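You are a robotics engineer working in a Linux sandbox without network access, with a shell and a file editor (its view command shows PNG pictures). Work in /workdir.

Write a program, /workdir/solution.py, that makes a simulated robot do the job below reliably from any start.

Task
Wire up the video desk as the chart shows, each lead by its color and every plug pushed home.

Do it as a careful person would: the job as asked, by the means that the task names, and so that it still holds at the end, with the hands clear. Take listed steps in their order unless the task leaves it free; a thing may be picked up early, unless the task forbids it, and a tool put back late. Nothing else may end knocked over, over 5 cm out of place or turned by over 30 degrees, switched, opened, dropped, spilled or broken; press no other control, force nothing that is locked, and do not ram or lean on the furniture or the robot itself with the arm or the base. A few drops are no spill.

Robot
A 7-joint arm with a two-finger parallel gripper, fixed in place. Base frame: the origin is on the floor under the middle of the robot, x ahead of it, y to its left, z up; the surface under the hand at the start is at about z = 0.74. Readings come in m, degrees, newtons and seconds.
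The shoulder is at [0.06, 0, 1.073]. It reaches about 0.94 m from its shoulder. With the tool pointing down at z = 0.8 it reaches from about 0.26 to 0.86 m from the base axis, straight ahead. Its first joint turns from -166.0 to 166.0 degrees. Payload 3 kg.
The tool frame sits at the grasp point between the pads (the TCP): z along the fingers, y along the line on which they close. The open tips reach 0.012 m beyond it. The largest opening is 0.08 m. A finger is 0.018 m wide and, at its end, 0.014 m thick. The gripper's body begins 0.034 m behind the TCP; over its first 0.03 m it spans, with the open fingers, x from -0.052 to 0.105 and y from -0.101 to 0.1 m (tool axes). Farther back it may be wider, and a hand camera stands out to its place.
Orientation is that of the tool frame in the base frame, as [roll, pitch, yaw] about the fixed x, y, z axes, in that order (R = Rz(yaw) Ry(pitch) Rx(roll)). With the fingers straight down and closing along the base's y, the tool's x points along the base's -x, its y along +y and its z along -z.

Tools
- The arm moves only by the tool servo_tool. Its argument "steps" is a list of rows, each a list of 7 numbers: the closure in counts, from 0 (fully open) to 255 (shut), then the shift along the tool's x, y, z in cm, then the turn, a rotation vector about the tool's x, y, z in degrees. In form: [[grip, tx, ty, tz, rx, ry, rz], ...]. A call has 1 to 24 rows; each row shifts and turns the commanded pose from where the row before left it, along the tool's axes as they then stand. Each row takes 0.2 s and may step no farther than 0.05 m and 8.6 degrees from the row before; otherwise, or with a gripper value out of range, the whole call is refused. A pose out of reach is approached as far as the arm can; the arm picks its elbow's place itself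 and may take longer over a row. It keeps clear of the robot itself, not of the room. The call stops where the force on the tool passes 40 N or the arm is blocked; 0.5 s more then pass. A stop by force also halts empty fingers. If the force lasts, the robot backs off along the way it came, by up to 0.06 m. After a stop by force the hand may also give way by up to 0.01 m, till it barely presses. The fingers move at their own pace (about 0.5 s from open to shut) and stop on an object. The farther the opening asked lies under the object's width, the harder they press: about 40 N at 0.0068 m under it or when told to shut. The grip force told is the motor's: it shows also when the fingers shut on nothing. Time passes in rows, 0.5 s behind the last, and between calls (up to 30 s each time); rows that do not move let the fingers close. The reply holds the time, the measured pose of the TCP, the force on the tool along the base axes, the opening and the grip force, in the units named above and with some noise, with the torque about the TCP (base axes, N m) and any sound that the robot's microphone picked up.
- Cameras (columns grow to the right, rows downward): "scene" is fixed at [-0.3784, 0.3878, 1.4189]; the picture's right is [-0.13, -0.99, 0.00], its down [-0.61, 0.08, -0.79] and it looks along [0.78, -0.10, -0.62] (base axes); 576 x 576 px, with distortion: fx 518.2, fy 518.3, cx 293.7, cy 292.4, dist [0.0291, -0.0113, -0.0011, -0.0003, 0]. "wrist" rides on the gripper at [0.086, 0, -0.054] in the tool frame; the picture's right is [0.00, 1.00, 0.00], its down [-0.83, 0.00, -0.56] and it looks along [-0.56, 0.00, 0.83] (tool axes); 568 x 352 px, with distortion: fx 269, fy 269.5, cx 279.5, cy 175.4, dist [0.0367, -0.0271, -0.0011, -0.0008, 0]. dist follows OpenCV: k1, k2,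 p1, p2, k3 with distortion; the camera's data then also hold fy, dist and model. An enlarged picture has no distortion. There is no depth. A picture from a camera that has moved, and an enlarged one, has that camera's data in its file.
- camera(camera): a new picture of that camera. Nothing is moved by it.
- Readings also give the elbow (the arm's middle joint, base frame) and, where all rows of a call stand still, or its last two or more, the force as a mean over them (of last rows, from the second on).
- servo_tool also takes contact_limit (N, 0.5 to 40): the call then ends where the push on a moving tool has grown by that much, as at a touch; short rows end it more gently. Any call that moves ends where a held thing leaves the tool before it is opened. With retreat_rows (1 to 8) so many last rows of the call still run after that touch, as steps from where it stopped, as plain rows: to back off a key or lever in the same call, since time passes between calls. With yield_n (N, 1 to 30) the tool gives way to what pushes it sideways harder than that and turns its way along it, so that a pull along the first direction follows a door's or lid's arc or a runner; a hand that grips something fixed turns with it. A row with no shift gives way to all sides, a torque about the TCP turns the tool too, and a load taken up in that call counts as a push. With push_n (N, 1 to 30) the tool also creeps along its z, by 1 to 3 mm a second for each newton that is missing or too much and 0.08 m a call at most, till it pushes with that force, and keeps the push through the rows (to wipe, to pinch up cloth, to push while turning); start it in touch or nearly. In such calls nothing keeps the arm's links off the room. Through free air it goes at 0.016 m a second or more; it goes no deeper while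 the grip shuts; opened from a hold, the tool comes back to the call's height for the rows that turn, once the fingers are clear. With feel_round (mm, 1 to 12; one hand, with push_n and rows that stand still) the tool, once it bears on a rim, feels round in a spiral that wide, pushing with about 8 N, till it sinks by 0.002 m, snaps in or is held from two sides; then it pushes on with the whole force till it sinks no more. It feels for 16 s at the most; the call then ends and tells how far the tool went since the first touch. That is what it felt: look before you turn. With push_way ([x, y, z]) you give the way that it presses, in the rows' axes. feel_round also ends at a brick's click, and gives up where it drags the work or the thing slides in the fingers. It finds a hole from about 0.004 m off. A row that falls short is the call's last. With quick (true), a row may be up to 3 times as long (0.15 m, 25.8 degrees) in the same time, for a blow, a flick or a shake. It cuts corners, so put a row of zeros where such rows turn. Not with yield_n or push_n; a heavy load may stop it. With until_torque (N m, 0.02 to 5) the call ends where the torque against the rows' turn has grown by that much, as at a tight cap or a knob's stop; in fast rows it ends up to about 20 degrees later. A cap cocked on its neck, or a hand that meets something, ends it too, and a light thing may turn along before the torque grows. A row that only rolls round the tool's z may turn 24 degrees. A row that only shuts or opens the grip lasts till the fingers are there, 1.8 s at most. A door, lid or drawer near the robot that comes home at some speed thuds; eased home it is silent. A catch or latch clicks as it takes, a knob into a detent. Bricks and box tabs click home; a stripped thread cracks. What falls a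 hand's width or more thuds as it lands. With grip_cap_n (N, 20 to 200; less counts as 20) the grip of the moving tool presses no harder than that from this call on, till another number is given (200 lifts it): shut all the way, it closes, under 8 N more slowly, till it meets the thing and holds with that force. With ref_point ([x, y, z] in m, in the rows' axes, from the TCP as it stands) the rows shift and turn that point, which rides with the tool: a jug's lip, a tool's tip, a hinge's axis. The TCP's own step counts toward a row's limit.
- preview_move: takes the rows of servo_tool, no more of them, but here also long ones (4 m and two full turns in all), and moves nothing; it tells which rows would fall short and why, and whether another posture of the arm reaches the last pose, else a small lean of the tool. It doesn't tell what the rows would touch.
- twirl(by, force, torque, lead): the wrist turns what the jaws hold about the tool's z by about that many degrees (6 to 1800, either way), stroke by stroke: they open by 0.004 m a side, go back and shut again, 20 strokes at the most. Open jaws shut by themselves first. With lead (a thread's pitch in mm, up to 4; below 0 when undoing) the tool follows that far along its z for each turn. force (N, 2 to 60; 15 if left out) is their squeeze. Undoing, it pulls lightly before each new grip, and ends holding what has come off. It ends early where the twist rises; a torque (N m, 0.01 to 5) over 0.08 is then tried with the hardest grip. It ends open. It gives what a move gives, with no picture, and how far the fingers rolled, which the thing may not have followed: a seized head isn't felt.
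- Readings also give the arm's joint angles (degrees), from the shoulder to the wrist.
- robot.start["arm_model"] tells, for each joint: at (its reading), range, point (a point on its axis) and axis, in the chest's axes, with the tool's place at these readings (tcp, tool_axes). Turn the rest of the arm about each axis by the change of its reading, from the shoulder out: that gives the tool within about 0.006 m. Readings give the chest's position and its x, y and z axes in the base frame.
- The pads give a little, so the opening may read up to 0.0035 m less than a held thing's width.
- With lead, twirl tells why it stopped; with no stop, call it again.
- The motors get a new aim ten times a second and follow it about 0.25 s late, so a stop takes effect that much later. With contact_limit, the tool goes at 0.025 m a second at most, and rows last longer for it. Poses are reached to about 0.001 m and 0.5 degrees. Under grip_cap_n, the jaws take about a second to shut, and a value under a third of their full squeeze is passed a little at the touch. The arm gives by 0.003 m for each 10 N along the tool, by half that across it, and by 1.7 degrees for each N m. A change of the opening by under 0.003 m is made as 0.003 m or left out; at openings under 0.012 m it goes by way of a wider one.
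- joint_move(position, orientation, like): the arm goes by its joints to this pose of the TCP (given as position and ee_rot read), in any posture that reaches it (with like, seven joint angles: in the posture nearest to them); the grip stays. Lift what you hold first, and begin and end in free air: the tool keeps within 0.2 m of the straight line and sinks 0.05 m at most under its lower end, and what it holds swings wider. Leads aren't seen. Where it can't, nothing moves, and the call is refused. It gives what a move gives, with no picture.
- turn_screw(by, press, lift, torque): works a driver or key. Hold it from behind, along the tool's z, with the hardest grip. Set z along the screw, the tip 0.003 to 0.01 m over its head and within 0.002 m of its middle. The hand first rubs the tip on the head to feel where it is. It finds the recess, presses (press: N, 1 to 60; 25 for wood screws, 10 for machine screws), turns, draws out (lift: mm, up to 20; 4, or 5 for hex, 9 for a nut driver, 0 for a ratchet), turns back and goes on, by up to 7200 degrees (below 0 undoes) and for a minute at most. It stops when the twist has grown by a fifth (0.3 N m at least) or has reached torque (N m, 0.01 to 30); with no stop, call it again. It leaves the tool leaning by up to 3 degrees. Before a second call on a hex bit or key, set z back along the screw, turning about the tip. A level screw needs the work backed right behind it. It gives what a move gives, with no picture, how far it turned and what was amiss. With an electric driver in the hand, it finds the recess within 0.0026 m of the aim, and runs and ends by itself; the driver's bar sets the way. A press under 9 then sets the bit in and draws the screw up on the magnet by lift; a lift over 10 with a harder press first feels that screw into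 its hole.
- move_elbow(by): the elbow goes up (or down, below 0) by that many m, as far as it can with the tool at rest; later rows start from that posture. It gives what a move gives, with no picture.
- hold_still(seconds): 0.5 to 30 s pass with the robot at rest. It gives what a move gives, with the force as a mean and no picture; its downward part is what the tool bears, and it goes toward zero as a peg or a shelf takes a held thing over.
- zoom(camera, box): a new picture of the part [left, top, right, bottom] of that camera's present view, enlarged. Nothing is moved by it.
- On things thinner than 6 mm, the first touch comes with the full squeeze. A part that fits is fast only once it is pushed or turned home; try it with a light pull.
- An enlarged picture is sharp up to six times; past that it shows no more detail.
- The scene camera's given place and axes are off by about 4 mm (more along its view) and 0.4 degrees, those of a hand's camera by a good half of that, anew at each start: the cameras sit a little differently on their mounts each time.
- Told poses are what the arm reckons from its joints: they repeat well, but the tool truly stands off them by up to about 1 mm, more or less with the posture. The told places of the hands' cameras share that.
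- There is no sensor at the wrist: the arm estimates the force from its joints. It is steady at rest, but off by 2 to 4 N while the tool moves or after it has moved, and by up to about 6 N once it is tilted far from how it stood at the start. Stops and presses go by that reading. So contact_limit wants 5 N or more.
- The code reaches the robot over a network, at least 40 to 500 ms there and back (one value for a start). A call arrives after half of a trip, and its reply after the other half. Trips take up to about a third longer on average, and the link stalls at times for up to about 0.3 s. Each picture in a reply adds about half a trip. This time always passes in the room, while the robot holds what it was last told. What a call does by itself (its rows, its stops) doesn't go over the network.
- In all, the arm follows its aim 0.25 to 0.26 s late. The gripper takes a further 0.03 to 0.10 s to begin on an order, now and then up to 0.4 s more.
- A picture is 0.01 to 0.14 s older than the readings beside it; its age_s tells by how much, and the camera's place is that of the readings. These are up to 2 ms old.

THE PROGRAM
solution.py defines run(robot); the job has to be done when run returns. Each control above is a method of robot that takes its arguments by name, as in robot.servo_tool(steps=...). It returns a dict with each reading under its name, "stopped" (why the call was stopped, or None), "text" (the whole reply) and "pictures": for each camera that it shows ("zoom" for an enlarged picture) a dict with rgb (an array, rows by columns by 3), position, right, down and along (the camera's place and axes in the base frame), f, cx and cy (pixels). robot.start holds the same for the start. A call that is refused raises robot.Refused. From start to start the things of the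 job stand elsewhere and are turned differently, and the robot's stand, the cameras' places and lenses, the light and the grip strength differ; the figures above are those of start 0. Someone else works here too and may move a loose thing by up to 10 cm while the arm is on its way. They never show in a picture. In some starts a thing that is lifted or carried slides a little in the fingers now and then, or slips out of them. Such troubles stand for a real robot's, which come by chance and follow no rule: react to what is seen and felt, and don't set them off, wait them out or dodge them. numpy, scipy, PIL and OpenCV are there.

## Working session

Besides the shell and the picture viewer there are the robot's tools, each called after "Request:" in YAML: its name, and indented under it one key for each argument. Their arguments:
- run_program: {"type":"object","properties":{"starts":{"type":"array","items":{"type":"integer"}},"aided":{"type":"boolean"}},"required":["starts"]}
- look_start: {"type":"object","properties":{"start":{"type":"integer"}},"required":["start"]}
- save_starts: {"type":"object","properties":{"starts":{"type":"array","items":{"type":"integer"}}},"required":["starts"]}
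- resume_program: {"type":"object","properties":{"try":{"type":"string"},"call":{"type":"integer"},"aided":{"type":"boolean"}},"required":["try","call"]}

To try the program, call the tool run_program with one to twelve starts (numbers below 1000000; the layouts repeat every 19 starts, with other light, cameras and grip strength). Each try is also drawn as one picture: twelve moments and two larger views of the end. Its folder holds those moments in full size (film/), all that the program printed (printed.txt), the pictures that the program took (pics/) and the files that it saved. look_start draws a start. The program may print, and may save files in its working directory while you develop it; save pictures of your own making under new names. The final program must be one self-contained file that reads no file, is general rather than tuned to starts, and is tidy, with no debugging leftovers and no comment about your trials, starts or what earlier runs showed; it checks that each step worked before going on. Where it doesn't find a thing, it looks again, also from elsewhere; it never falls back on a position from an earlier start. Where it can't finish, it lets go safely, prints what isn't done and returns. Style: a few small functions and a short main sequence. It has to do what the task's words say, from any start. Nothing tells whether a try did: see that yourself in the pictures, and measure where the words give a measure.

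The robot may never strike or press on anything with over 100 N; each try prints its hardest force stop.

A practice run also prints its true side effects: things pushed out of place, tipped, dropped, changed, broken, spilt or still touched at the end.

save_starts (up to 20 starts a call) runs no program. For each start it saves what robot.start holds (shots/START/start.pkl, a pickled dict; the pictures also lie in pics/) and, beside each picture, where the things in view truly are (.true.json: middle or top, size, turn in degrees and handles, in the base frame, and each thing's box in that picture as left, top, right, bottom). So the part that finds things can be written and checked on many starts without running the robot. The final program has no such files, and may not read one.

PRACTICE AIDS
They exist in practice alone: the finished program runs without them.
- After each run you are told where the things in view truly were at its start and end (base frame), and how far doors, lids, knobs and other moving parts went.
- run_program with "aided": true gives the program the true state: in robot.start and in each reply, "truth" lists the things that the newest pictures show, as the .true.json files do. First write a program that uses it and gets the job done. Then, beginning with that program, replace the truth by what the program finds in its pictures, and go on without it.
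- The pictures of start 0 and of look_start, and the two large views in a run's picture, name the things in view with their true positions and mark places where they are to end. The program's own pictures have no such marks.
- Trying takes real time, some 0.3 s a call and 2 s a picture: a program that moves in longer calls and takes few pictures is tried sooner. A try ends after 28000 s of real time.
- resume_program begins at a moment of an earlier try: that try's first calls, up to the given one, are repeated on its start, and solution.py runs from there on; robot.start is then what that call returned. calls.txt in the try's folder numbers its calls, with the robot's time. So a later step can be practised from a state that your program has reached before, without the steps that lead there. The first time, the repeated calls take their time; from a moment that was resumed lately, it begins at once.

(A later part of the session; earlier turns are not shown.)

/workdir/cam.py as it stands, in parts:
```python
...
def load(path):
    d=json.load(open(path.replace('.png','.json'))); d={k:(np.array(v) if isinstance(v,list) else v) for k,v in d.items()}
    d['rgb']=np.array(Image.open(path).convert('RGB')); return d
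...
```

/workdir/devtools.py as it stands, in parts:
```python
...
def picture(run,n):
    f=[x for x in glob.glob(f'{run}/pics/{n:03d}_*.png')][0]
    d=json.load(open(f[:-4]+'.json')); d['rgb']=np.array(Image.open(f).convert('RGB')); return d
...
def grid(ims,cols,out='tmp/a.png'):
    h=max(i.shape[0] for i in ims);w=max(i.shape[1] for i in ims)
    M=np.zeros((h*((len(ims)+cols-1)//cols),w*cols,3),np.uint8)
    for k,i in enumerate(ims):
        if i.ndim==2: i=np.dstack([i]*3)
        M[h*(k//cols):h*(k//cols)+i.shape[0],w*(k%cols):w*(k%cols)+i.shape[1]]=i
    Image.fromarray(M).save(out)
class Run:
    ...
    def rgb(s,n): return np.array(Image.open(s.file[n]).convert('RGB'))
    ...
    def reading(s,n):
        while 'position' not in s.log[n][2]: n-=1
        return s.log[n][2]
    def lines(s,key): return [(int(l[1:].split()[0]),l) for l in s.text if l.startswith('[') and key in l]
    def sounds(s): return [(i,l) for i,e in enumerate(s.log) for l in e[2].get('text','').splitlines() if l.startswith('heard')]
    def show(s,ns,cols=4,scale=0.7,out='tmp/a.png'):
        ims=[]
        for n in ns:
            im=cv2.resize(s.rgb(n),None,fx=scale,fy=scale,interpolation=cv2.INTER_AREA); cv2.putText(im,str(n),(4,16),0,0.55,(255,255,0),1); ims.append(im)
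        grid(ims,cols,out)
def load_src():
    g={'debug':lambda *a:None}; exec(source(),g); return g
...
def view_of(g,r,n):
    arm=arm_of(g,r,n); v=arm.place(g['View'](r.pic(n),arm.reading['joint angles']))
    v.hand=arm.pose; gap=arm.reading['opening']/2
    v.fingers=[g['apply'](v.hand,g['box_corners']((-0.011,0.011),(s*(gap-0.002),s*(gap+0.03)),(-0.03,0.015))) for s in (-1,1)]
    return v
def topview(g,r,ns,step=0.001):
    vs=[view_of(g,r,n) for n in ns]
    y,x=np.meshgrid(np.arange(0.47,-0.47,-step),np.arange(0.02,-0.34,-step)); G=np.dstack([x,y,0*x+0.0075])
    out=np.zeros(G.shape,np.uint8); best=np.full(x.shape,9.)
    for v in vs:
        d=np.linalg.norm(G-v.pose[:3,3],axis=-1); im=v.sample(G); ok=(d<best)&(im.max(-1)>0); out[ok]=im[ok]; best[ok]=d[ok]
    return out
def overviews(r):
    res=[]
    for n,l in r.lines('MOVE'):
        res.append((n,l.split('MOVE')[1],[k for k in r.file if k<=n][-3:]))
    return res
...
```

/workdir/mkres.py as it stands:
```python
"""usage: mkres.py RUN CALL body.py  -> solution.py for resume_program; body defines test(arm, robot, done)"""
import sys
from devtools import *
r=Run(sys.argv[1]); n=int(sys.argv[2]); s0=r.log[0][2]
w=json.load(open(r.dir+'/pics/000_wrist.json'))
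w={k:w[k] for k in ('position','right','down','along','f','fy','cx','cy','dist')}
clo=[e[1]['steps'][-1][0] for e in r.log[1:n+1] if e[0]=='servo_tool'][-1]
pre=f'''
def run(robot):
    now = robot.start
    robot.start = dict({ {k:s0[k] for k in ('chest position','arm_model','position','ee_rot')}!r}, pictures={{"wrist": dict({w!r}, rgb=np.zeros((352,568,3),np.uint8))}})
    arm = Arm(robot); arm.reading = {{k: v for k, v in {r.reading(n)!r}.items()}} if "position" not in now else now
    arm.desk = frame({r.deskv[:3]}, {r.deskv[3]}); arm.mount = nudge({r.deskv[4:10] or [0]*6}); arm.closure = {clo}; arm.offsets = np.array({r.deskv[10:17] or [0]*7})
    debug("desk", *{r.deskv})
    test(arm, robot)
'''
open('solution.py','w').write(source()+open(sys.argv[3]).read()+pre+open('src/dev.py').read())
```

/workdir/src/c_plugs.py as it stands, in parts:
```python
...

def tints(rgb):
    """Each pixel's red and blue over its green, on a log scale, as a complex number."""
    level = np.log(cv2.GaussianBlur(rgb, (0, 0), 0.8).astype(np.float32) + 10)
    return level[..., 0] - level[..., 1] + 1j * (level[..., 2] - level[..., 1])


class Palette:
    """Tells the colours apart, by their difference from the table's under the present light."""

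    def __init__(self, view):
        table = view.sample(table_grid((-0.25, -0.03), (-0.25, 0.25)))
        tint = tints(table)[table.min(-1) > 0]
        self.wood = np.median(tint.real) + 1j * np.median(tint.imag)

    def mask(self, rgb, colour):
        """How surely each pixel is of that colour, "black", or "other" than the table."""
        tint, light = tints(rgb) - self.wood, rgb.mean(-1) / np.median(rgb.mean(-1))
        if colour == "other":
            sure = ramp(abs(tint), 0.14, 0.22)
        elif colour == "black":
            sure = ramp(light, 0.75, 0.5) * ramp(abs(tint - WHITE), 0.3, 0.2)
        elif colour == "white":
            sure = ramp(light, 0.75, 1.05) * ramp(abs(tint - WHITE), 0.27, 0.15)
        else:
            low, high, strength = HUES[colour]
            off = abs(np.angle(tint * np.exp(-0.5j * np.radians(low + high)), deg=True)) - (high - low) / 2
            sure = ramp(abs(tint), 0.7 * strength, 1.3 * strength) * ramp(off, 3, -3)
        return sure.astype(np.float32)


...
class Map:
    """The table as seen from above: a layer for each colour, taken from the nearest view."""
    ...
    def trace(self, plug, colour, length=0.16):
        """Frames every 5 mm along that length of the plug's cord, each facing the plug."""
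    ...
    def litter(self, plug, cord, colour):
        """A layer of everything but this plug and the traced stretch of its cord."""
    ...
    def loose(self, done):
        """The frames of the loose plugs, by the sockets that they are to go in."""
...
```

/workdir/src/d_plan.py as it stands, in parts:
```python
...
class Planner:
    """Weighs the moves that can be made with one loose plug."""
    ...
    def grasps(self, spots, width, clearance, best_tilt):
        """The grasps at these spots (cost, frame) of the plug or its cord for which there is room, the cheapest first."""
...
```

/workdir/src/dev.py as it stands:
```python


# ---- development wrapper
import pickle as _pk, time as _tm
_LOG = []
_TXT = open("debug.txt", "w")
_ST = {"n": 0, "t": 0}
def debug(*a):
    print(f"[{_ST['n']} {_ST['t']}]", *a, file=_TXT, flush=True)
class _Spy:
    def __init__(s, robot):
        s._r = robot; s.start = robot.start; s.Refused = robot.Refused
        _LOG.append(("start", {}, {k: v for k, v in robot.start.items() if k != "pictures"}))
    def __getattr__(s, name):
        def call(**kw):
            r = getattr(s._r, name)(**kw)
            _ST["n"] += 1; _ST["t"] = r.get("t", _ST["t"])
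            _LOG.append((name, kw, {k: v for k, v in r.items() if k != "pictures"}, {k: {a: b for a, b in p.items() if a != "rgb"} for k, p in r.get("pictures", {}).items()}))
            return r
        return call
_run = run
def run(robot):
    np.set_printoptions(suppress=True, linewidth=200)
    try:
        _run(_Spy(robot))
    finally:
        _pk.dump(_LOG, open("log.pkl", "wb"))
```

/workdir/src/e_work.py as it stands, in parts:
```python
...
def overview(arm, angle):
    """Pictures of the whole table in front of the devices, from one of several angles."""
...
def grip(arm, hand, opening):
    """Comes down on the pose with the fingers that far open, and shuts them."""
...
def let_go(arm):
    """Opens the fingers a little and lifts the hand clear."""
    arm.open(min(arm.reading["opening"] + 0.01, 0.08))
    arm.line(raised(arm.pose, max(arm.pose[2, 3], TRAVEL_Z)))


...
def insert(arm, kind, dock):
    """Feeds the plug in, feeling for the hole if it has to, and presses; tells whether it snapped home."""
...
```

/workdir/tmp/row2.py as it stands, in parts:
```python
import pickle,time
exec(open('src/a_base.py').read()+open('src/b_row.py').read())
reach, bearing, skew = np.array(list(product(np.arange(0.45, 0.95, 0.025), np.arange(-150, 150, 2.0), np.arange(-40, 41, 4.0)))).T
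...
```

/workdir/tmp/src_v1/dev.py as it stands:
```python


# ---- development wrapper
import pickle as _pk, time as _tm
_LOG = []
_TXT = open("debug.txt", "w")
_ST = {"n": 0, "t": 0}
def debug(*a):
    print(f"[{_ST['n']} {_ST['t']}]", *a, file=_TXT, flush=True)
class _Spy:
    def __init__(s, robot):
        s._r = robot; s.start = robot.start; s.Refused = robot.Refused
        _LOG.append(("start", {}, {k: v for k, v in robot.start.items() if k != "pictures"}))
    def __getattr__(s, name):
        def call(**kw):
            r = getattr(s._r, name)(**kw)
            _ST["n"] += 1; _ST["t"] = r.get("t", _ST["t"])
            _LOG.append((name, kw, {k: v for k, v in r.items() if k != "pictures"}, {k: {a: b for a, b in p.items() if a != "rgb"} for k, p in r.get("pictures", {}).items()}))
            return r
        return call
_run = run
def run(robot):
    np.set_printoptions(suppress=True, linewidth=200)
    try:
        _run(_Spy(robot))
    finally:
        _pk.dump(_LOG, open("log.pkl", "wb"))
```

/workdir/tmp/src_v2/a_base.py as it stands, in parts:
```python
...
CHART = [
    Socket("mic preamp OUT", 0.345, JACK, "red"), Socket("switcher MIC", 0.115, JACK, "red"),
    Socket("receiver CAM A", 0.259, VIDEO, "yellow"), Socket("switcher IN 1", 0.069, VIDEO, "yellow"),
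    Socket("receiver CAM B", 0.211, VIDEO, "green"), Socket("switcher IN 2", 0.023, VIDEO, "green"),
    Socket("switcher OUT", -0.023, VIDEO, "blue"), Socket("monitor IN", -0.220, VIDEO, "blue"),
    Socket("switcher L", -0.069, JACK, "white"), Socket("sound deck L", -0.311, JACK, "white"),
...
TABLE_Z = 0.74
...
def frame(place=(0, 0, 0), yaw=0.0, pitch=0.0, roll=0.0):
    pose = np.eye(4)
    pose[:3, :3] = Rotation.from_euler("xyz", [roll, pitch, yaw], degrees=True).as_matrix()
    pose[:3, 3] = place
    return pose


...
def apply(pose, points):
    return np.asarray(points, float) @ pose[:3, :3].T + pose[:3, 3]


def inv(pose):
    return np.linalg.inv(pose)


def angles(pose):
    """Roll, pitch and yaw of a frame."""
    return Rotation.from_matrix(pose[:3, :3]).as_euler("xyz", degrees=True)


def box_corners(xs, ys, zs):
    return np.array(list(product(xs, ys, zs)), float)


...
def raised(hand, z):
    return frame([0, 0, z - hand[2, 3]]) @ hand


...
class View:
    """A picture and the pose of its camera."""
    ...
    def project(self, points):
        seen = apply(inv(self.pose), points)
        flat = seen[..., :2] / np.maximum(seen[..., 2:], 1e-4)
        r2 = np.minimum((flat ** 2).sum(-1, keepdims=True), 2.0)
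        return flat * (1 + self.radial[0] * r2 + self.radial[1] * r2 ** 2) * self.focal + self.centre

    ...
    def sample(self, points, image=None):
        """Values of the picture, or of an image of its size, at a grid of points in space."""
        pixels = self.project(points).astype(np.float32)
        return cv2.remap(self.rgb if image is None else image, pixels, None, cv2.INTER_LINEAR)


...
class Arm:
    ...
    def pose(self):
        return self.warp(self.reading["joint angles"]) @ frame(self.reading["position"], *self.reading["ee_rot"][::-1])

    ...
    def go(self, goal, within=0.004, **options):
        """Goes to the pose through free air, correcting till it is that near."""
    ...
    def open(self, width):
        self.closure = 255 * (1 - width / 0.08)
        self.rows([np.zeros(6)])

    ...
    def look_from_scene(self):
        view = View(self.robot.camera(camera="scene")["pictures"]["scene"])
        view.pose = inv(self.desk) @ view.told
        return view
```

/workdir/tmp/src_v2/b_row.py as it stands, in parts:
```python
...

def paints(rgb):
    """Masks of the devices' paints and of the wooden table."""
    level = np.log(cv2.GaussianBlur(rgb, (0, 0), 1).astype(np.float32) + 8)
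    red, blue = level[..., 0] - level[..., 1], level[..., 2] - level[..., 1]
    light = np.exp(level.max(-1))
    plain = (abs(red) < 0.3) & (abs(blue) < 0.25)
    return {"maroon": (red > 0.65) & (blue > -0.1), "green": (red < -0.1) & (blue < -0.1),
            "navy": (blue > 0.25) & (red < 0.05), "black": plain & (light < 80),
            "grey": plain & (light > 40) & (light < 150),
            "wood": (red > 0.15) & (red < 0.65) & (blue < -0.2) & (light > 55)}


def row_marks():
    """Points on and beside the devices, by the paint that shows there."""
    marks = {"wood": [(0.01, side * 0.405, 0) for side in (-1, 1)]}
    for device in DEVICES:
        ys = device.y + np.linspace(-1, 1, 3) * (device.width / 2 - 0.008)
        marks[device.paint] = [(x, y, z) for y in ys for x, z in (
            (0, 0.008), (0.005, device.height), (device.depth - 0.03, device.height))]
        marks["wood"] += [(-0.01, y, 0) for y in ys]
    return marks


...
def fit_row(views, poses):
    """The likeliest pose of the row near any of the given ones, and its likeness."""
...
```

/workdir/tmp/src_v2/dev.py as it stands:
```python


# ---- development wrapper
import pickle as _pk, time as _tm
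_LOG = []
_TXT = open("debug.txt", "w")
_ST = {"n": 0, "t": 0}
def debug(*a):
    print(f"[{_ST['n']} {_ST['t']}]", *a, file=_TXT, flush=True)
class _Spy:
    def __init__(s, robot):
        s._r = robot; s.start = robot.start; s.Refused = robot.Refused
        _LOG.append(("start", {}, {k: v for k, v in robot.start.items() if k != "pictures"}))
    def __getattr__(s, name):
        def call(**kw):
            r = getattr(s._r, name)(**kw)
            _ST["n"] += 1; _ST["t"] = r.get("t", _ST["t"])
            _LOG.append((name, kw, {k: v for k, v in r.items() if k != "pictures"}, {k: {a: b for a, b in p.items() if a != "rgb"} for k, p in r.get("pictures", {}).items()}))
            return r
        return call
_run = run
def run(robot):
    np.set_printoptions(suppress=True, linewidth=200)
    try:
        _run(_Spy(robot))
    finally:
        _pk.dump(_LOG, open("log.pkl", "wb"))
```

View /workdir/tmp/a.png

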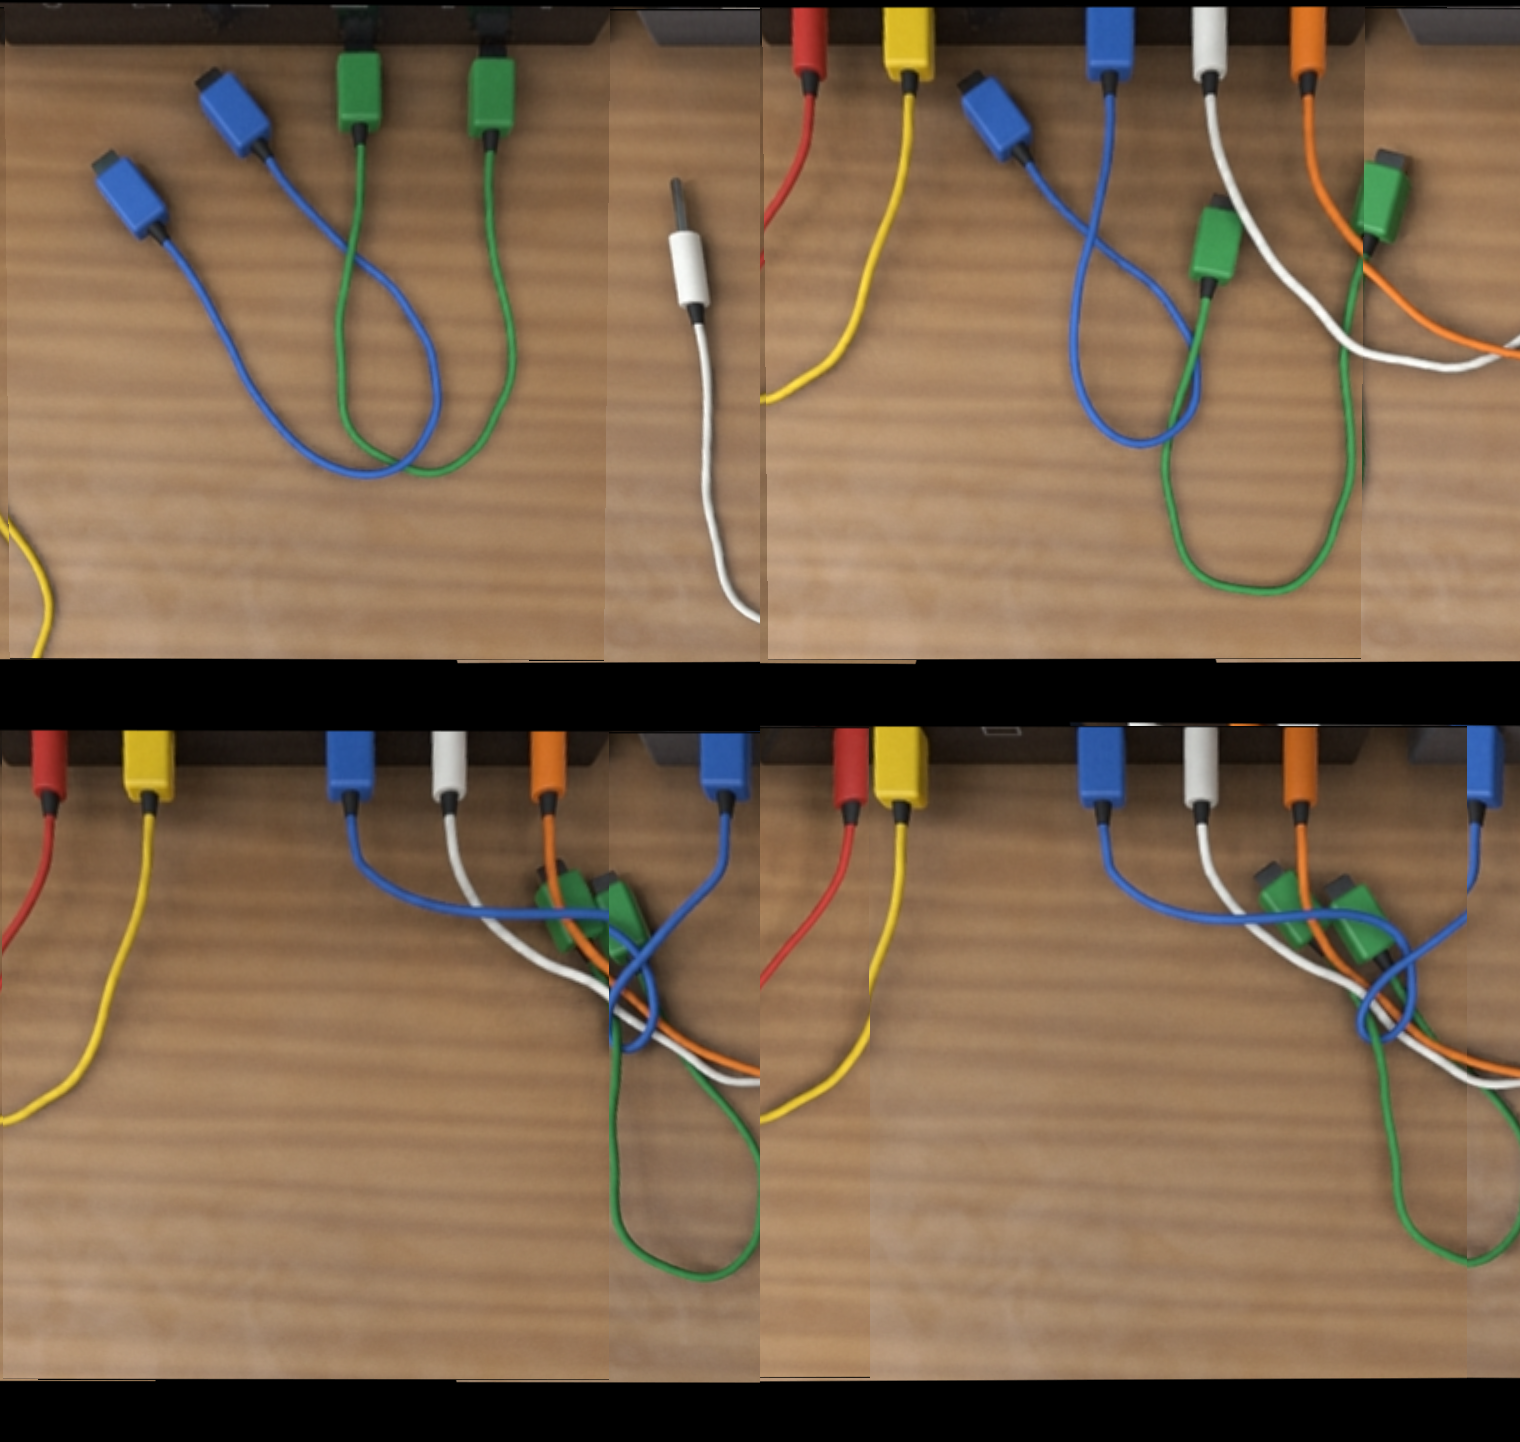

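```bash
cd /workdir; python3 - <<'E'
from devtools import *
g=load_src(); best={}
for d in sorted(glob.glob('runs/01[4-6]_*')+['runs/020_start52']):
    best[int(d.split('start')[1])%19]=d
print(sorted(best.items()))
ims=[]
for k,d in sorted(best.items()):
    r=Run(d); ov=overviews(r); im=topview(g,r,ov[0][2],0.0021)
    sh=sum(l.endswith('False') for n,l in r.lines('] grasp'))
    cv2.putText(im,f'{k} moves {len(ov)} shifts {sh}',(4,im.shape[0]-5),0,0.5,(255,255,0),1); ims.append(im)
grid(ims,3)
json.dump(best,open('tmp/layouts.json','w'))
E
```

```text
[(0, 'runs/014_start0'), (1, 'runs/014_start1'), (2, 'runs/015_start21'), (3, 'runs/014_start3'), (4, 'runs/016_start23'), (5, 'runs/014_start5'), (6, 'runs/015_start25'), (7, 'runs/015_start26'), (8, 'runs/015_start27'), (9, 'runs/016_start28'), (10, 'runs/015_start29'), (11, 'runs/015_start30'), (12, 'runs/016_start31'), (13, 'runs/016_start32'), (14, 'runs/020_start52'), (15, 'runs/016_start34'), (16, 'runs/016_start35'), (17, 'runs/016_start36'), (18, 'runs/016_start37')]
```

View /workdir/tmp/a.png

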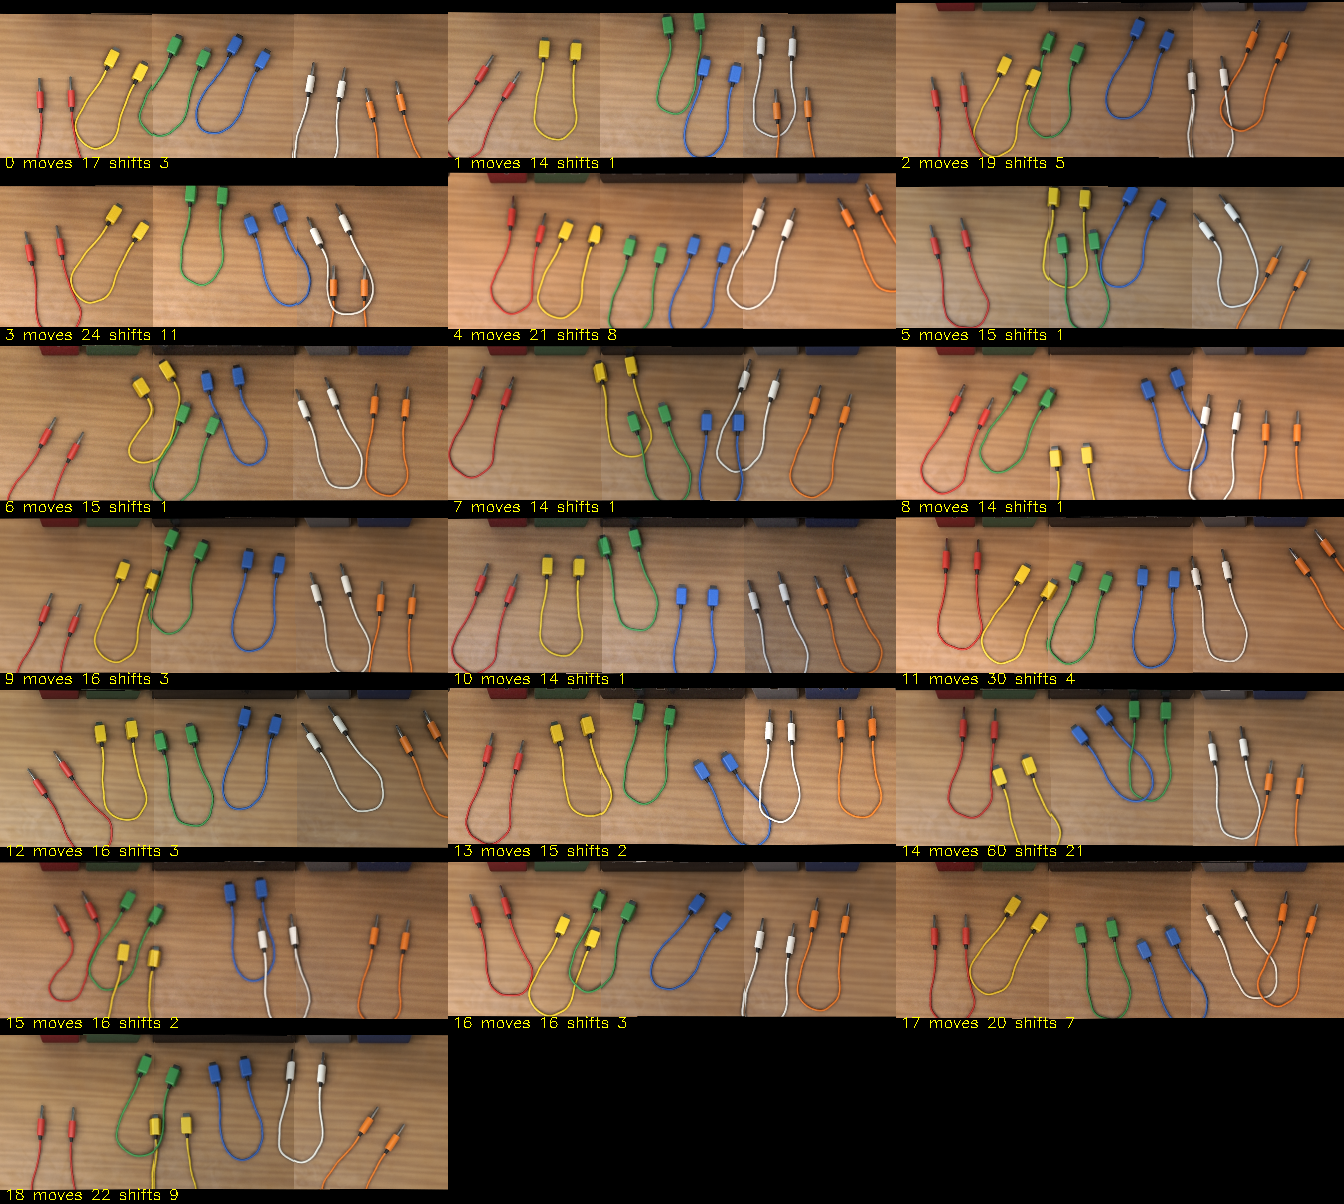

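```bash
cd /workdir; python3 - <<'E'
p='src/b_row.py'; s=open(p).read()
old=s[s.index('def paints(rgb):'):s.index('def row_marks')]
new='''WOOD = 0.28 - 0.32j  # the table's tint in plain light


def tints(rgb):
    """Each pixel's red and blue over its green, on a log scale, as a complex number."""
    level = np.log(cv2.GaussianBlur(rgb, (0, 0), 0.8).astype(np.float32) + 10)
    return level[..., 0] - level[..., 1] + 1j * (level[..., 2] - level[..., 1])


def median_tint(tint):
    return np.median(tint.real) + 1j * np.median(tint.imag)


def paints(rgb):
    """Masks of the devices' paints and of the wooden table, with the light's cast taken out."""
    tint, light = tints(rgb), rgb.max(-1)
    tint += WOOD - median_tint(np.append(tint[abs(tint - WOOD) < 0.25], WOOD))
    red, blue, plain = tint.real, tint.imag, abs(tint) < 0.3
    return {"maroon": (red > 0.55) & (blue > -0.15), "green": (red < -0.05) & (blue < -0.1),
            "navy": (blue > 0.15) & (red < 0.05), "black": plain & (light < 72),
            "grey": plain & (light > 32) & (light < 142), "wood": (abs(tint - WOOD) < 0.2) & (light > 47)}


'''
s=s.replace(old,new); open(p,'w').write(s)
p='src/c_plugs.py'; s=open(p).read()
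s=s.replace(s[s.index('def tints(rgb):'):s.index('class Palette')],'')
s=s.replace('''        tint = tints(table)[table.min(-1) > 0]
        self.wood = np.median(tint.real) + 1j * np.median(tint.imag)
''','''        self.wood = median_tint(tints(table)[table.min(-1) > 0])
''')
open(p,'w').write(s)
E
cat > tmp/t22.py <<'E'
import sys; sys.path.insert(0,'.')
from devtools import *
g=load_src(); np.set_printoptions(suppress=True,precision=3,linewidth=160); globals().update({k:v for k,v in g.items() if not k.startswith('__') and k!='debug'})
L={int(k):v for k,v in json.load(open('tmp/layouts.json')).items()}
nearby = np.array(list(product(np.arange(-0.12, 0.13, 0.015), np.arange(-0.12, 0.13, 0.015), np.arange(-15, 16, 2.5))))
out=[]
for d in sorted(glob.glob('runs/01[4-6]_*')):
    r=Run(d); n=sorted(r.file)[1]; v=view_of(g,r,n); pose,l=fit_row([v],nearby); out.append((round(l,2),round(float(np.linalg.norm(pose[:2,3]))*1000),round(angles(pose)[2],1)))
print(sorted(out))
for n in (3,8,13,18):
    v=View(picture('runs/020_start50',n)); r=Run(L[12]); v.pose=inv(frame(r.deskv[:3],r.deskv[3]))@v.told; pose,l=fit_row([v],nearby); print(50,l,pose[:2,3],angles(pose)[2])
E
python3 tmp/t22.py | sed 's/np.float64//g'; ls tmp/*.py | tr '\n' ' '; python3 -c "
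import json;print([ (t['name'] if 'name' in t else t) for t in json.load(open('shots/0/pics/000_scene.true.json'))][:40])" | cut -c1-900
```

```text
[((0.79), 5, (-0.1)), ((0.8), 6, (0.1)), ((0.82), 5, (-0.4)), ((0.83), 2, (0.0)), ((0.83), 4, (-0.2)), ((0.83), 4, (0.0)), ((0.84), 5, (-0.1)), ((0.84), 6, (0.1)), ((0.84), 6, (0.1)), ((0.84), 6, (0.1)), ((0.85), 5, (-0.1)), ((0.85), 5, (0.0)), ((0.85), 6, (0.0)), ((0.85), 6, (0.0)), ((0.86), 2, (0.0)), ((0.86), 4, (0.2)), ((0.86), 6, (0.1)), ((0.86), 6, (0.2)), ((0.88), 6, (0.0))]
50 0.7904985249042511 [0.003 0.   ] 0.0
50 0.6388032883405685 [ 0.003 -0.003] 1.125
50 0.7999335452914238 [0.003 0.   ] 0.0
50 0.7946788743138313 [0.003 0.   ] 0.125
tmp/body.py tmp/dp.py tmp/dp2.py tmp/lay.py tmp/m1.py tmp/m2.py tmp/main1.py tmp/mate.py tmp/row.py tmp/row2.py tmp/t1.py tmp/t10.py tmp/t11.py tmp/t12.py tmp/t13.py tmp/t14.py tmp/t15.py tmp/t2.py tmp/t20.py tmp/t21.py tmp/t22.py tmp/t3.py tmp/t4.py tmp/t5.py tmp/t6.py tmp/t7.py tmp/t8.py tmp/t9.py ['time_s', 'things']
```

```bash
cd /workdir; head -c 1500 tmp/dp2.py; echo; python3 -c "
import json
for t in json.load(open('shots/0/pics/000_scene.true.json'))['things']: print({k:v for k,v in t.items() if k!='box'})" | grep -v "plug\|lead" | cut -c1-200 | head -20
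```

```text
import sys; sys.path.insert(0,'.')
from devtools import *
g=load_src(); globals().update({k:v for k,v in g.items() if k not in('grid','debug')})
lay=pickle.load(open('tmp/lay.pkl','rb'))
MATE={a:b for a in CHART for b in CHART if a!=b and a.colour==b.colour}
def laid(so,end):
    c=cord_between(seated(so),end)
    return np.vstack([[[-0.02,so.y]],c,[end[:2,3]]])
def cover(cord,places):
    d=np.linalg.norm(cord-np.array(places)[...,None,:2],axis=-1)
    return (ramp(d,0.048,0.025)*(5+5*ramp(cord[:,0],-0.12,-0.08))).max(-1)
def burdens(so,loose):
    m=MATE[so]; cord=laid(so,loose.get(m,seated(m)))
    return {o:cover(cord[:22] if o==m else cord,p[:2,3]) for o,p in loose.items() if o!=so}
ims=[]
for s in range(19):
    desk,pl=lay[s]
    d=json.load(open(f'shots/{s}/pics/000_scene.true.json'))
    t=[t for t in d['things'] if t['name']=='orange lead'][0]
    C=apply(inv(desk),t['corners']); C=C[np.argsort(-C[:,0])]
    a,b=C[:2]; h=(a+b-C[2]-C[3]); yaw=np.degrees(np.arctan2(h[1],h[0]))
    pl=pl+[('orange',frame(p,yaw)@frame([0.027,0,0])) for p in (a,b)]
    loose={}
    for c in KINDS:
        P=sorted([p for k,p in pl if k==c],key=lambda p:-p[1,3])
        for so,p in zip([x for x in CHART if x.colour==c],P): loose[so]=p
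    out=[]; fails=Counter(); tot=0
    name=lambda so:so.colour[:2]+str(CHART.index(so)%2)
    while loose and len(out)<25:
        B={so:burdens(so,loose) for so in loose}
        moves=[(sum(b.values()),so,None,0) for so,b in B.items()]
        for v,p in 
```

```bash
cd /workdir; cat > tmp/t23.py <<'E'
import sys; sys.path.insert(0,'.')
from devtools import *
g=load_src(); np.set_printoptions(suppress=True,precision=3,linewidth=160); globals().update({k:v for k,v in g.items() if not k.startswith('__') and k not in('debug','grid')})
L={int(k):v for k,v in json.load(open('tmp/layouts.json')).items()}
desk={k:Run(v).deskv for k,v in L.items()}
reach, bearing, skew = np.array(list(product(np.arange(0.45, 0.95, 0.025), np.arange(-150, 150, 2.0), np.arange(-40, 41, 4.0)))).T
anywhere = np.column_stack([reach * np.cos(np.radians(bearing)), reach * np.sin(np.radians(bearing)), bearing + skew])
out=[];ims=[]
for d in sorted(glob.glob('shots/*'),key=lambda d:int(d.split('/')[1])):
    n=int(d.split('/')[1]); s=pickle.load(open(d+'/start.pkl','rb')); v=View(s['pictures']['scene']); v.pose=frame([0,0,-TABLE_Z])@v.told
    pose,l=fit_row([v],anywhere); k=desk[n%19]
    out.append((n,round(float(l),2),round(float(np.hypot(*(pose[:2,3]-k[:2])))*1000),round(float(angles(pose)[2]-k[3]),1)))
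    if n<12:
        y,x=np.meshgrid(np.arange(0.6,-0.6,-0.003),np.arange(0.1,-0.6,-0.003)); im=v.sample(apply(pose,np.dstack([x,y,0*x])))
        for xx in (-0.3,-0.4,-0.5): im[int((0.1-xx)/0.003),::4]=(0,255,255)
        ims.append(im)
print(out); grid(ims,3)
E
time python3 tmp/t23.py
```

```text
[(0, 0.86, 5, 0.1), (1, 0.69, 10, 0.8), (2, 0.78, 22, -0.3), (3, 0.76, 16, 0.4), (4, 0.83, 8, -0.2), (5, 0.85, 10, 0.6), (6, 0.82, 5, -0.4), (7, 0.85, 17, -0.3), (8, 0.6, 10, 0.0), (9, 0.83, 15, -0.4), (10, 0.75, 2, -0.5), (11, 0.85, 3, -0.0), (12, 0.87, 8, -0.2), (13, 0.91, 14, 0.3), (14, 0.84, 11, 0.0), (15, 0.87, 15, 0.4), (16, 0.77, 13, -0.6), (17, 0.86, 12, 0.2), (18, 0.81, 9, -0.5), (50, 0.74, 4, -0.7), (1000, 0.8, 10, -0.4), (1001, 0.78, 9, -0.4), (1002, 0.83, 14, 0.4), (1003, 0.84, 10, 0.2), (1004, 0.72, 8, -0.3), (1005, 0.82, 19, 0.4), (1006, 0.84, 6, -0.0), (1007, 0.75, 16, -0.2), (1008, 0.71, 9, 0.9), (1009, 0.83, 7, 0.2), (1010, 0.81, 19, -0.3), (1011, 0.75, 10, -1.0), (1012, 0.89, 15, 1.0), (1013, 0.76, 7, -0.7), (1014, 0.88, 12, 0.4), (1015, 0.84, 18, 0.6), (1016, 0.88, 17, 0.6), (1017, 0.9, 10, 0.6), (1018, 0.85, 5, 0.5), (1019, 0.79, 10, -0.3), (1020, 0.7, 6, 0.0), (1021, 0.75, 8, -0.4), (1022, 0.83, 6, 0.2), (1023, 0.63, 5, 0.6), (1024, 0.85, 13, 0.4), (1025, 0.82, 10, 0.4), (1026, 0.79, 8, -0.6), (1027, 0.77, 5, 0.4), (1028, 0.86, 18, 0.4), (1029, 0.86, 26, 0.2), (1030, 0.83, 7, 0.3), (1031, 0.86, 22, 0.5), (1032, 0.8, 9, -0.4), (1033, 0.85, 15, -0.1), (1034, 0.68, 6, -0.4), (1035, 0.84, 15, -0.4), (1036, 0.66, 59, 1.9), (1037, 0.87, 2, -0.0), (1038, 0.84, 35, 1.2), (1039, 0.81, 8, 0.4), (1040, 0.64, 4, 0.1), (1041, 0.74, 9, 0.3), (1042, 0.84, 15, 0.5), (1043, 0.74, 10, 0.3), (1044, 0.84, 6, 0.4), (1045, 0.83, 4, -0.1), (1046, 0.83, 3, 0.0), (1047, 0.81, 25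, 0.8), (1048, 0.72, 10, 0.4), (1049, 0.85, 11, -0.1), (1050, 0.85, 25, 0.8), (1051, 0.81, 12, -0.7), (1052, 0.83, 16, 0.9), (1053, 0.82, 6, 0.6), (1054, 0.9, 2, 0.1), (1055, 0.79, 14, 0.1), (1056, 0.85, 10, -0.1), (1057, 0.85, 13, 0.3), (1058, 0.88, 6, 0.1)]
real	0m49.814s
user	0m48.331s
sys	0m2.126s
```

View /workdir/tmp/a.png

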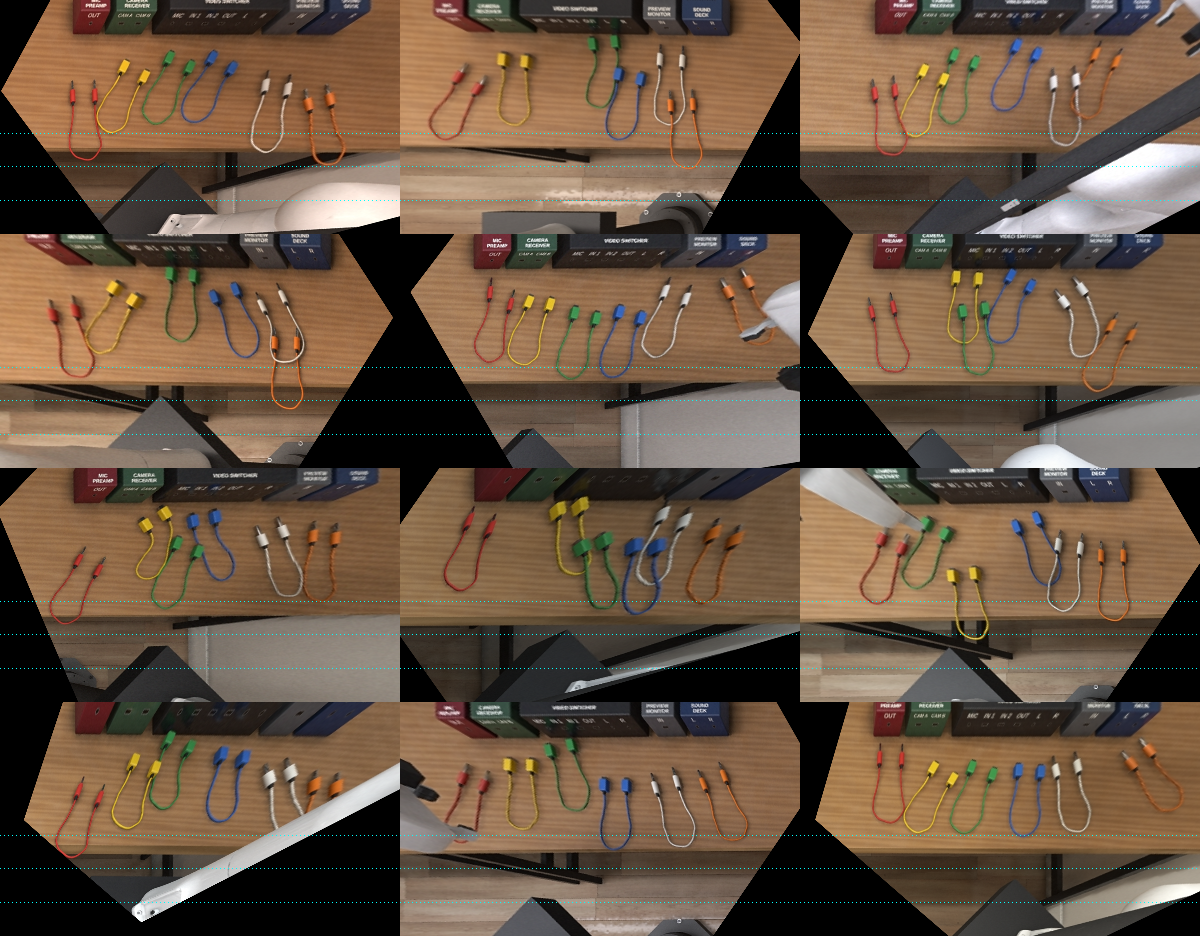

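```bash
cd /workdir; cat > tmp/body.py <<'E'

def test(arm, robot):
    def show(tag):
        print(tag, np.round(arm.pose[:3, 3], 3), np.round(angles(arm.pose), 1), np.round(arm.desk[:3, :3].T @ arm.reading["contact_force"], 1), arm.reading["opening"], dict(arm.heard))
        robot.zoom(camera="scene", box=BOX)
    sc = arm.look_from_scene(); px = sc.project(box_corners((-0.35, 0), (-0.15, 0.15), (0, 0.3))); c = (px.min(0) + px.max(0)) / 2; h = np.ptp(px, axis=0).max() / 2
    BOX = [int(np.clip(v, 0, 575)) for v in (*(c - h), *(c + h))]
    views = overview(arm, 0); palette = Palette(views[1]); table = Map(views, palette, []); loose = table.loose([])
    socket = CHART[4]
    p = Planner(arm, table, socket, loose, [], [])
    p.cord = table.trace(p.plug, socket.colour, 0.36); p.litter = table.litter(p.plug, p.cord, socket.colour)
    print(len(p.cord))
    grasp = next(p.grasps([(0.1 * abs(i - 36), spot) for i, spot in enumerate(p.cord) if 26 <= i <= 46], 0.007, 0.0005, 6))
    print(grasp.cost, grasp.hand[:3, 3], angles(grasp.hand))
    grip(arm, grasp.hand, grasp.opening); show("grip")
    for z in (0.1, 0.2, 0.3):
        arm.go(raised(grasp.hand, z), contact_limit=8); show("up")
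    for x, z in ((-0.12, 0.3), (-0.12, 0.22), (-0.17, 0.16), (-0.23, 0.09), (-0.28, 0.02)):
        arm.go(frame([x - grasp.hand[0, 3], 0, 0]) @ raised(grasp.hand, z), contact_limit=8); show("down")
    let_go(arm); show("end")
    overview(arm, 0)
E
python3 mkres.py 020_start52 35 tmp/body.py
```

```text
(no output)
```

Request:
resume_program:
  try: "020_start52"
  call: 35

```text
start 52: the program ran to its end; ended at 119 s after 42 calls; force stops 0; side effects: none; picture: runs/024_start52/film.png
truly, at the start (base frame, m): red lead middle [0.193, 0.464, 0.743]; red jack plug middle [0.268, 0.565, 0.747], turned -48.0 degrees; red jack plug middle [0.312, 0.516, 0.747], turned -48.0 degrees; yellow lead middle [0.226, 0.316, 0.743]; yellow video plug middle [0.244, 0.433, 0.747], turned -25.0 degrees; yellow video plug middle [0.304, 0.405, 0.747], turned -25.0 degrees; green lead middle [0.484, 0.227, 0.744]; green video plug middle [0.542, 0.331, 0.748], turned -44.0 degrees; green video plug middle [0.587, 0.283, 0.747], turned -46.0 degrees; blue lead middle [0.443, 0.258, 0.744]; blue video plug middle [0.425, 0.374, 0.747], turned -8.0 degrees; blue video plug middle [0.491, 0.366, 0.747], turned -7.0 degrees; white lead middle [0.557, 0.04, 0.743]; white jack plug middle [0.603, 0.16, 0.747], turned -36.0 degrees; white jack plug middle [0.656, 0.121, 0.747], turned -36.0 degrees; orange lead middle [0.566, -0.07, 0.743]
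truly, at the end (base frame, m): red lead middle [0.193, 0.464, 0.743]; red jack plug middle [0.268, 0.565, 0.747], turned -48.0 degrees; red jack plug middle [0.312, 0.516, 0.747], turned -48.0 degrees; yellow lead middle [0.226, 0.316, 0.743]; yellow video plug middle [0.244, 0.433, 0.747], turned -25.0 degrees; yellow video plug middle [0.304, 0.405, 0.747], turned -25.0 degrees; green lead middle [0.362, 0.206, 0.746]; green video plug middle [0.437, 0.286, 0.747], turned 140.0 degrees; green video plug middle [0.456, 0.246, 0.75], turned 103.0 degrees; blue lead middle [0.43, 0.246, 0.743]; blue video plug middle [0.421, 0.363, 0.747], turned -11.0 degrees; blue video plug middle [0.492, 0.348, 0.747], turned -14.0 degrees; white lead middle [0.557, 0.04, 0.743]; white jack plug middle [0.603, 0.16, 0.747], turned -36.0 degrees; white jack plug middle [0.656, 0.121, 0.747], turned -36.0 degrees; orange lead middle [0.566, -0.07, 0.743]
73
1.04384532600689 [-0.1822242  -0.02109959  0.01337502] [-180.    6. -172.]
grip [-0.182 -0.021  0.013] [ 180.     6.2 -172. ] [-1.3  0.4  0.1] 0.0029 {}
up [-0.182 -0.021  0.1  ] [ 180.     5.6 -171.9] [-1.6  0.2 -0.7] 0.0029 {}
up [-0.183 -0.021  0.2  ] [-179.9    6.3 -172. ] [-1.2 -0.9 -2.2] 0.0029 {}
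up [-0.182 -0.021  0.3  ] [-179.9    6.3 -172. ] [-1.4  0.6 -1.2] 0.0029 {}
down [-0.12  -0.021  0.299] [ 179.7    5.9 -172.1] [-1.8 -0.2 -0.1] 0.0029 {}
down [-0.12  -0.021  0.22 ] [-179.6    5.9 -172. ] [-1.   0.1 -0.4] 0.0029 {}
down [-0.171 -0.021  0.16 ] [ 180.     6.2 -172.1] [-1.7 -0.3  1.1] 0.0029 {}
down [-0.23  -0.021  0.091] [ 179.7    5.9 -172. ] [-0.1 -0.2  0.1] 0.0029 {}
down [-0.28  -0.021  0.02 ] [ 180.     6.2 -172. ] [-0.1 -0.5  0.5] 0.0029 {}
end [-0.28  -0.021  0.109] [ 180.     6.2 -172.1] [-0.2 -0.8 -1.3] 0.013 {}
```

```bash
cd /workdir; cat > tmp/t24.py <<'E'
import sys; sys.path.insert(0,'.')
from devtools import *
d=glob.glob('runs/'+sys.argv[1]+'*')[0]
fs=sorted(glob.glob(d+'/pics/*zoom*.png'),key=lambda f:int(os.path.basename(f).split('_')[0]))
ims=[np.array(Image.open(f).convert('RGB')) for f in fs]
sq=[cv2.resize(i,(300,300),interpolation=cv2.INTER_AREA) for i in ims if abs(i.shape[0]/i.shape[1]-1)<0.25]
wr=[cv2.resize(i,(300,186),interpolation=cv2.INTER_AREA) for i in ims if abs(i.shape[0]/i.shape[1]-1)>=0.25]
grid(sq+wr[-3:],5)
E
python3 tmp/t24.py 024
```

```text
(no output)
```

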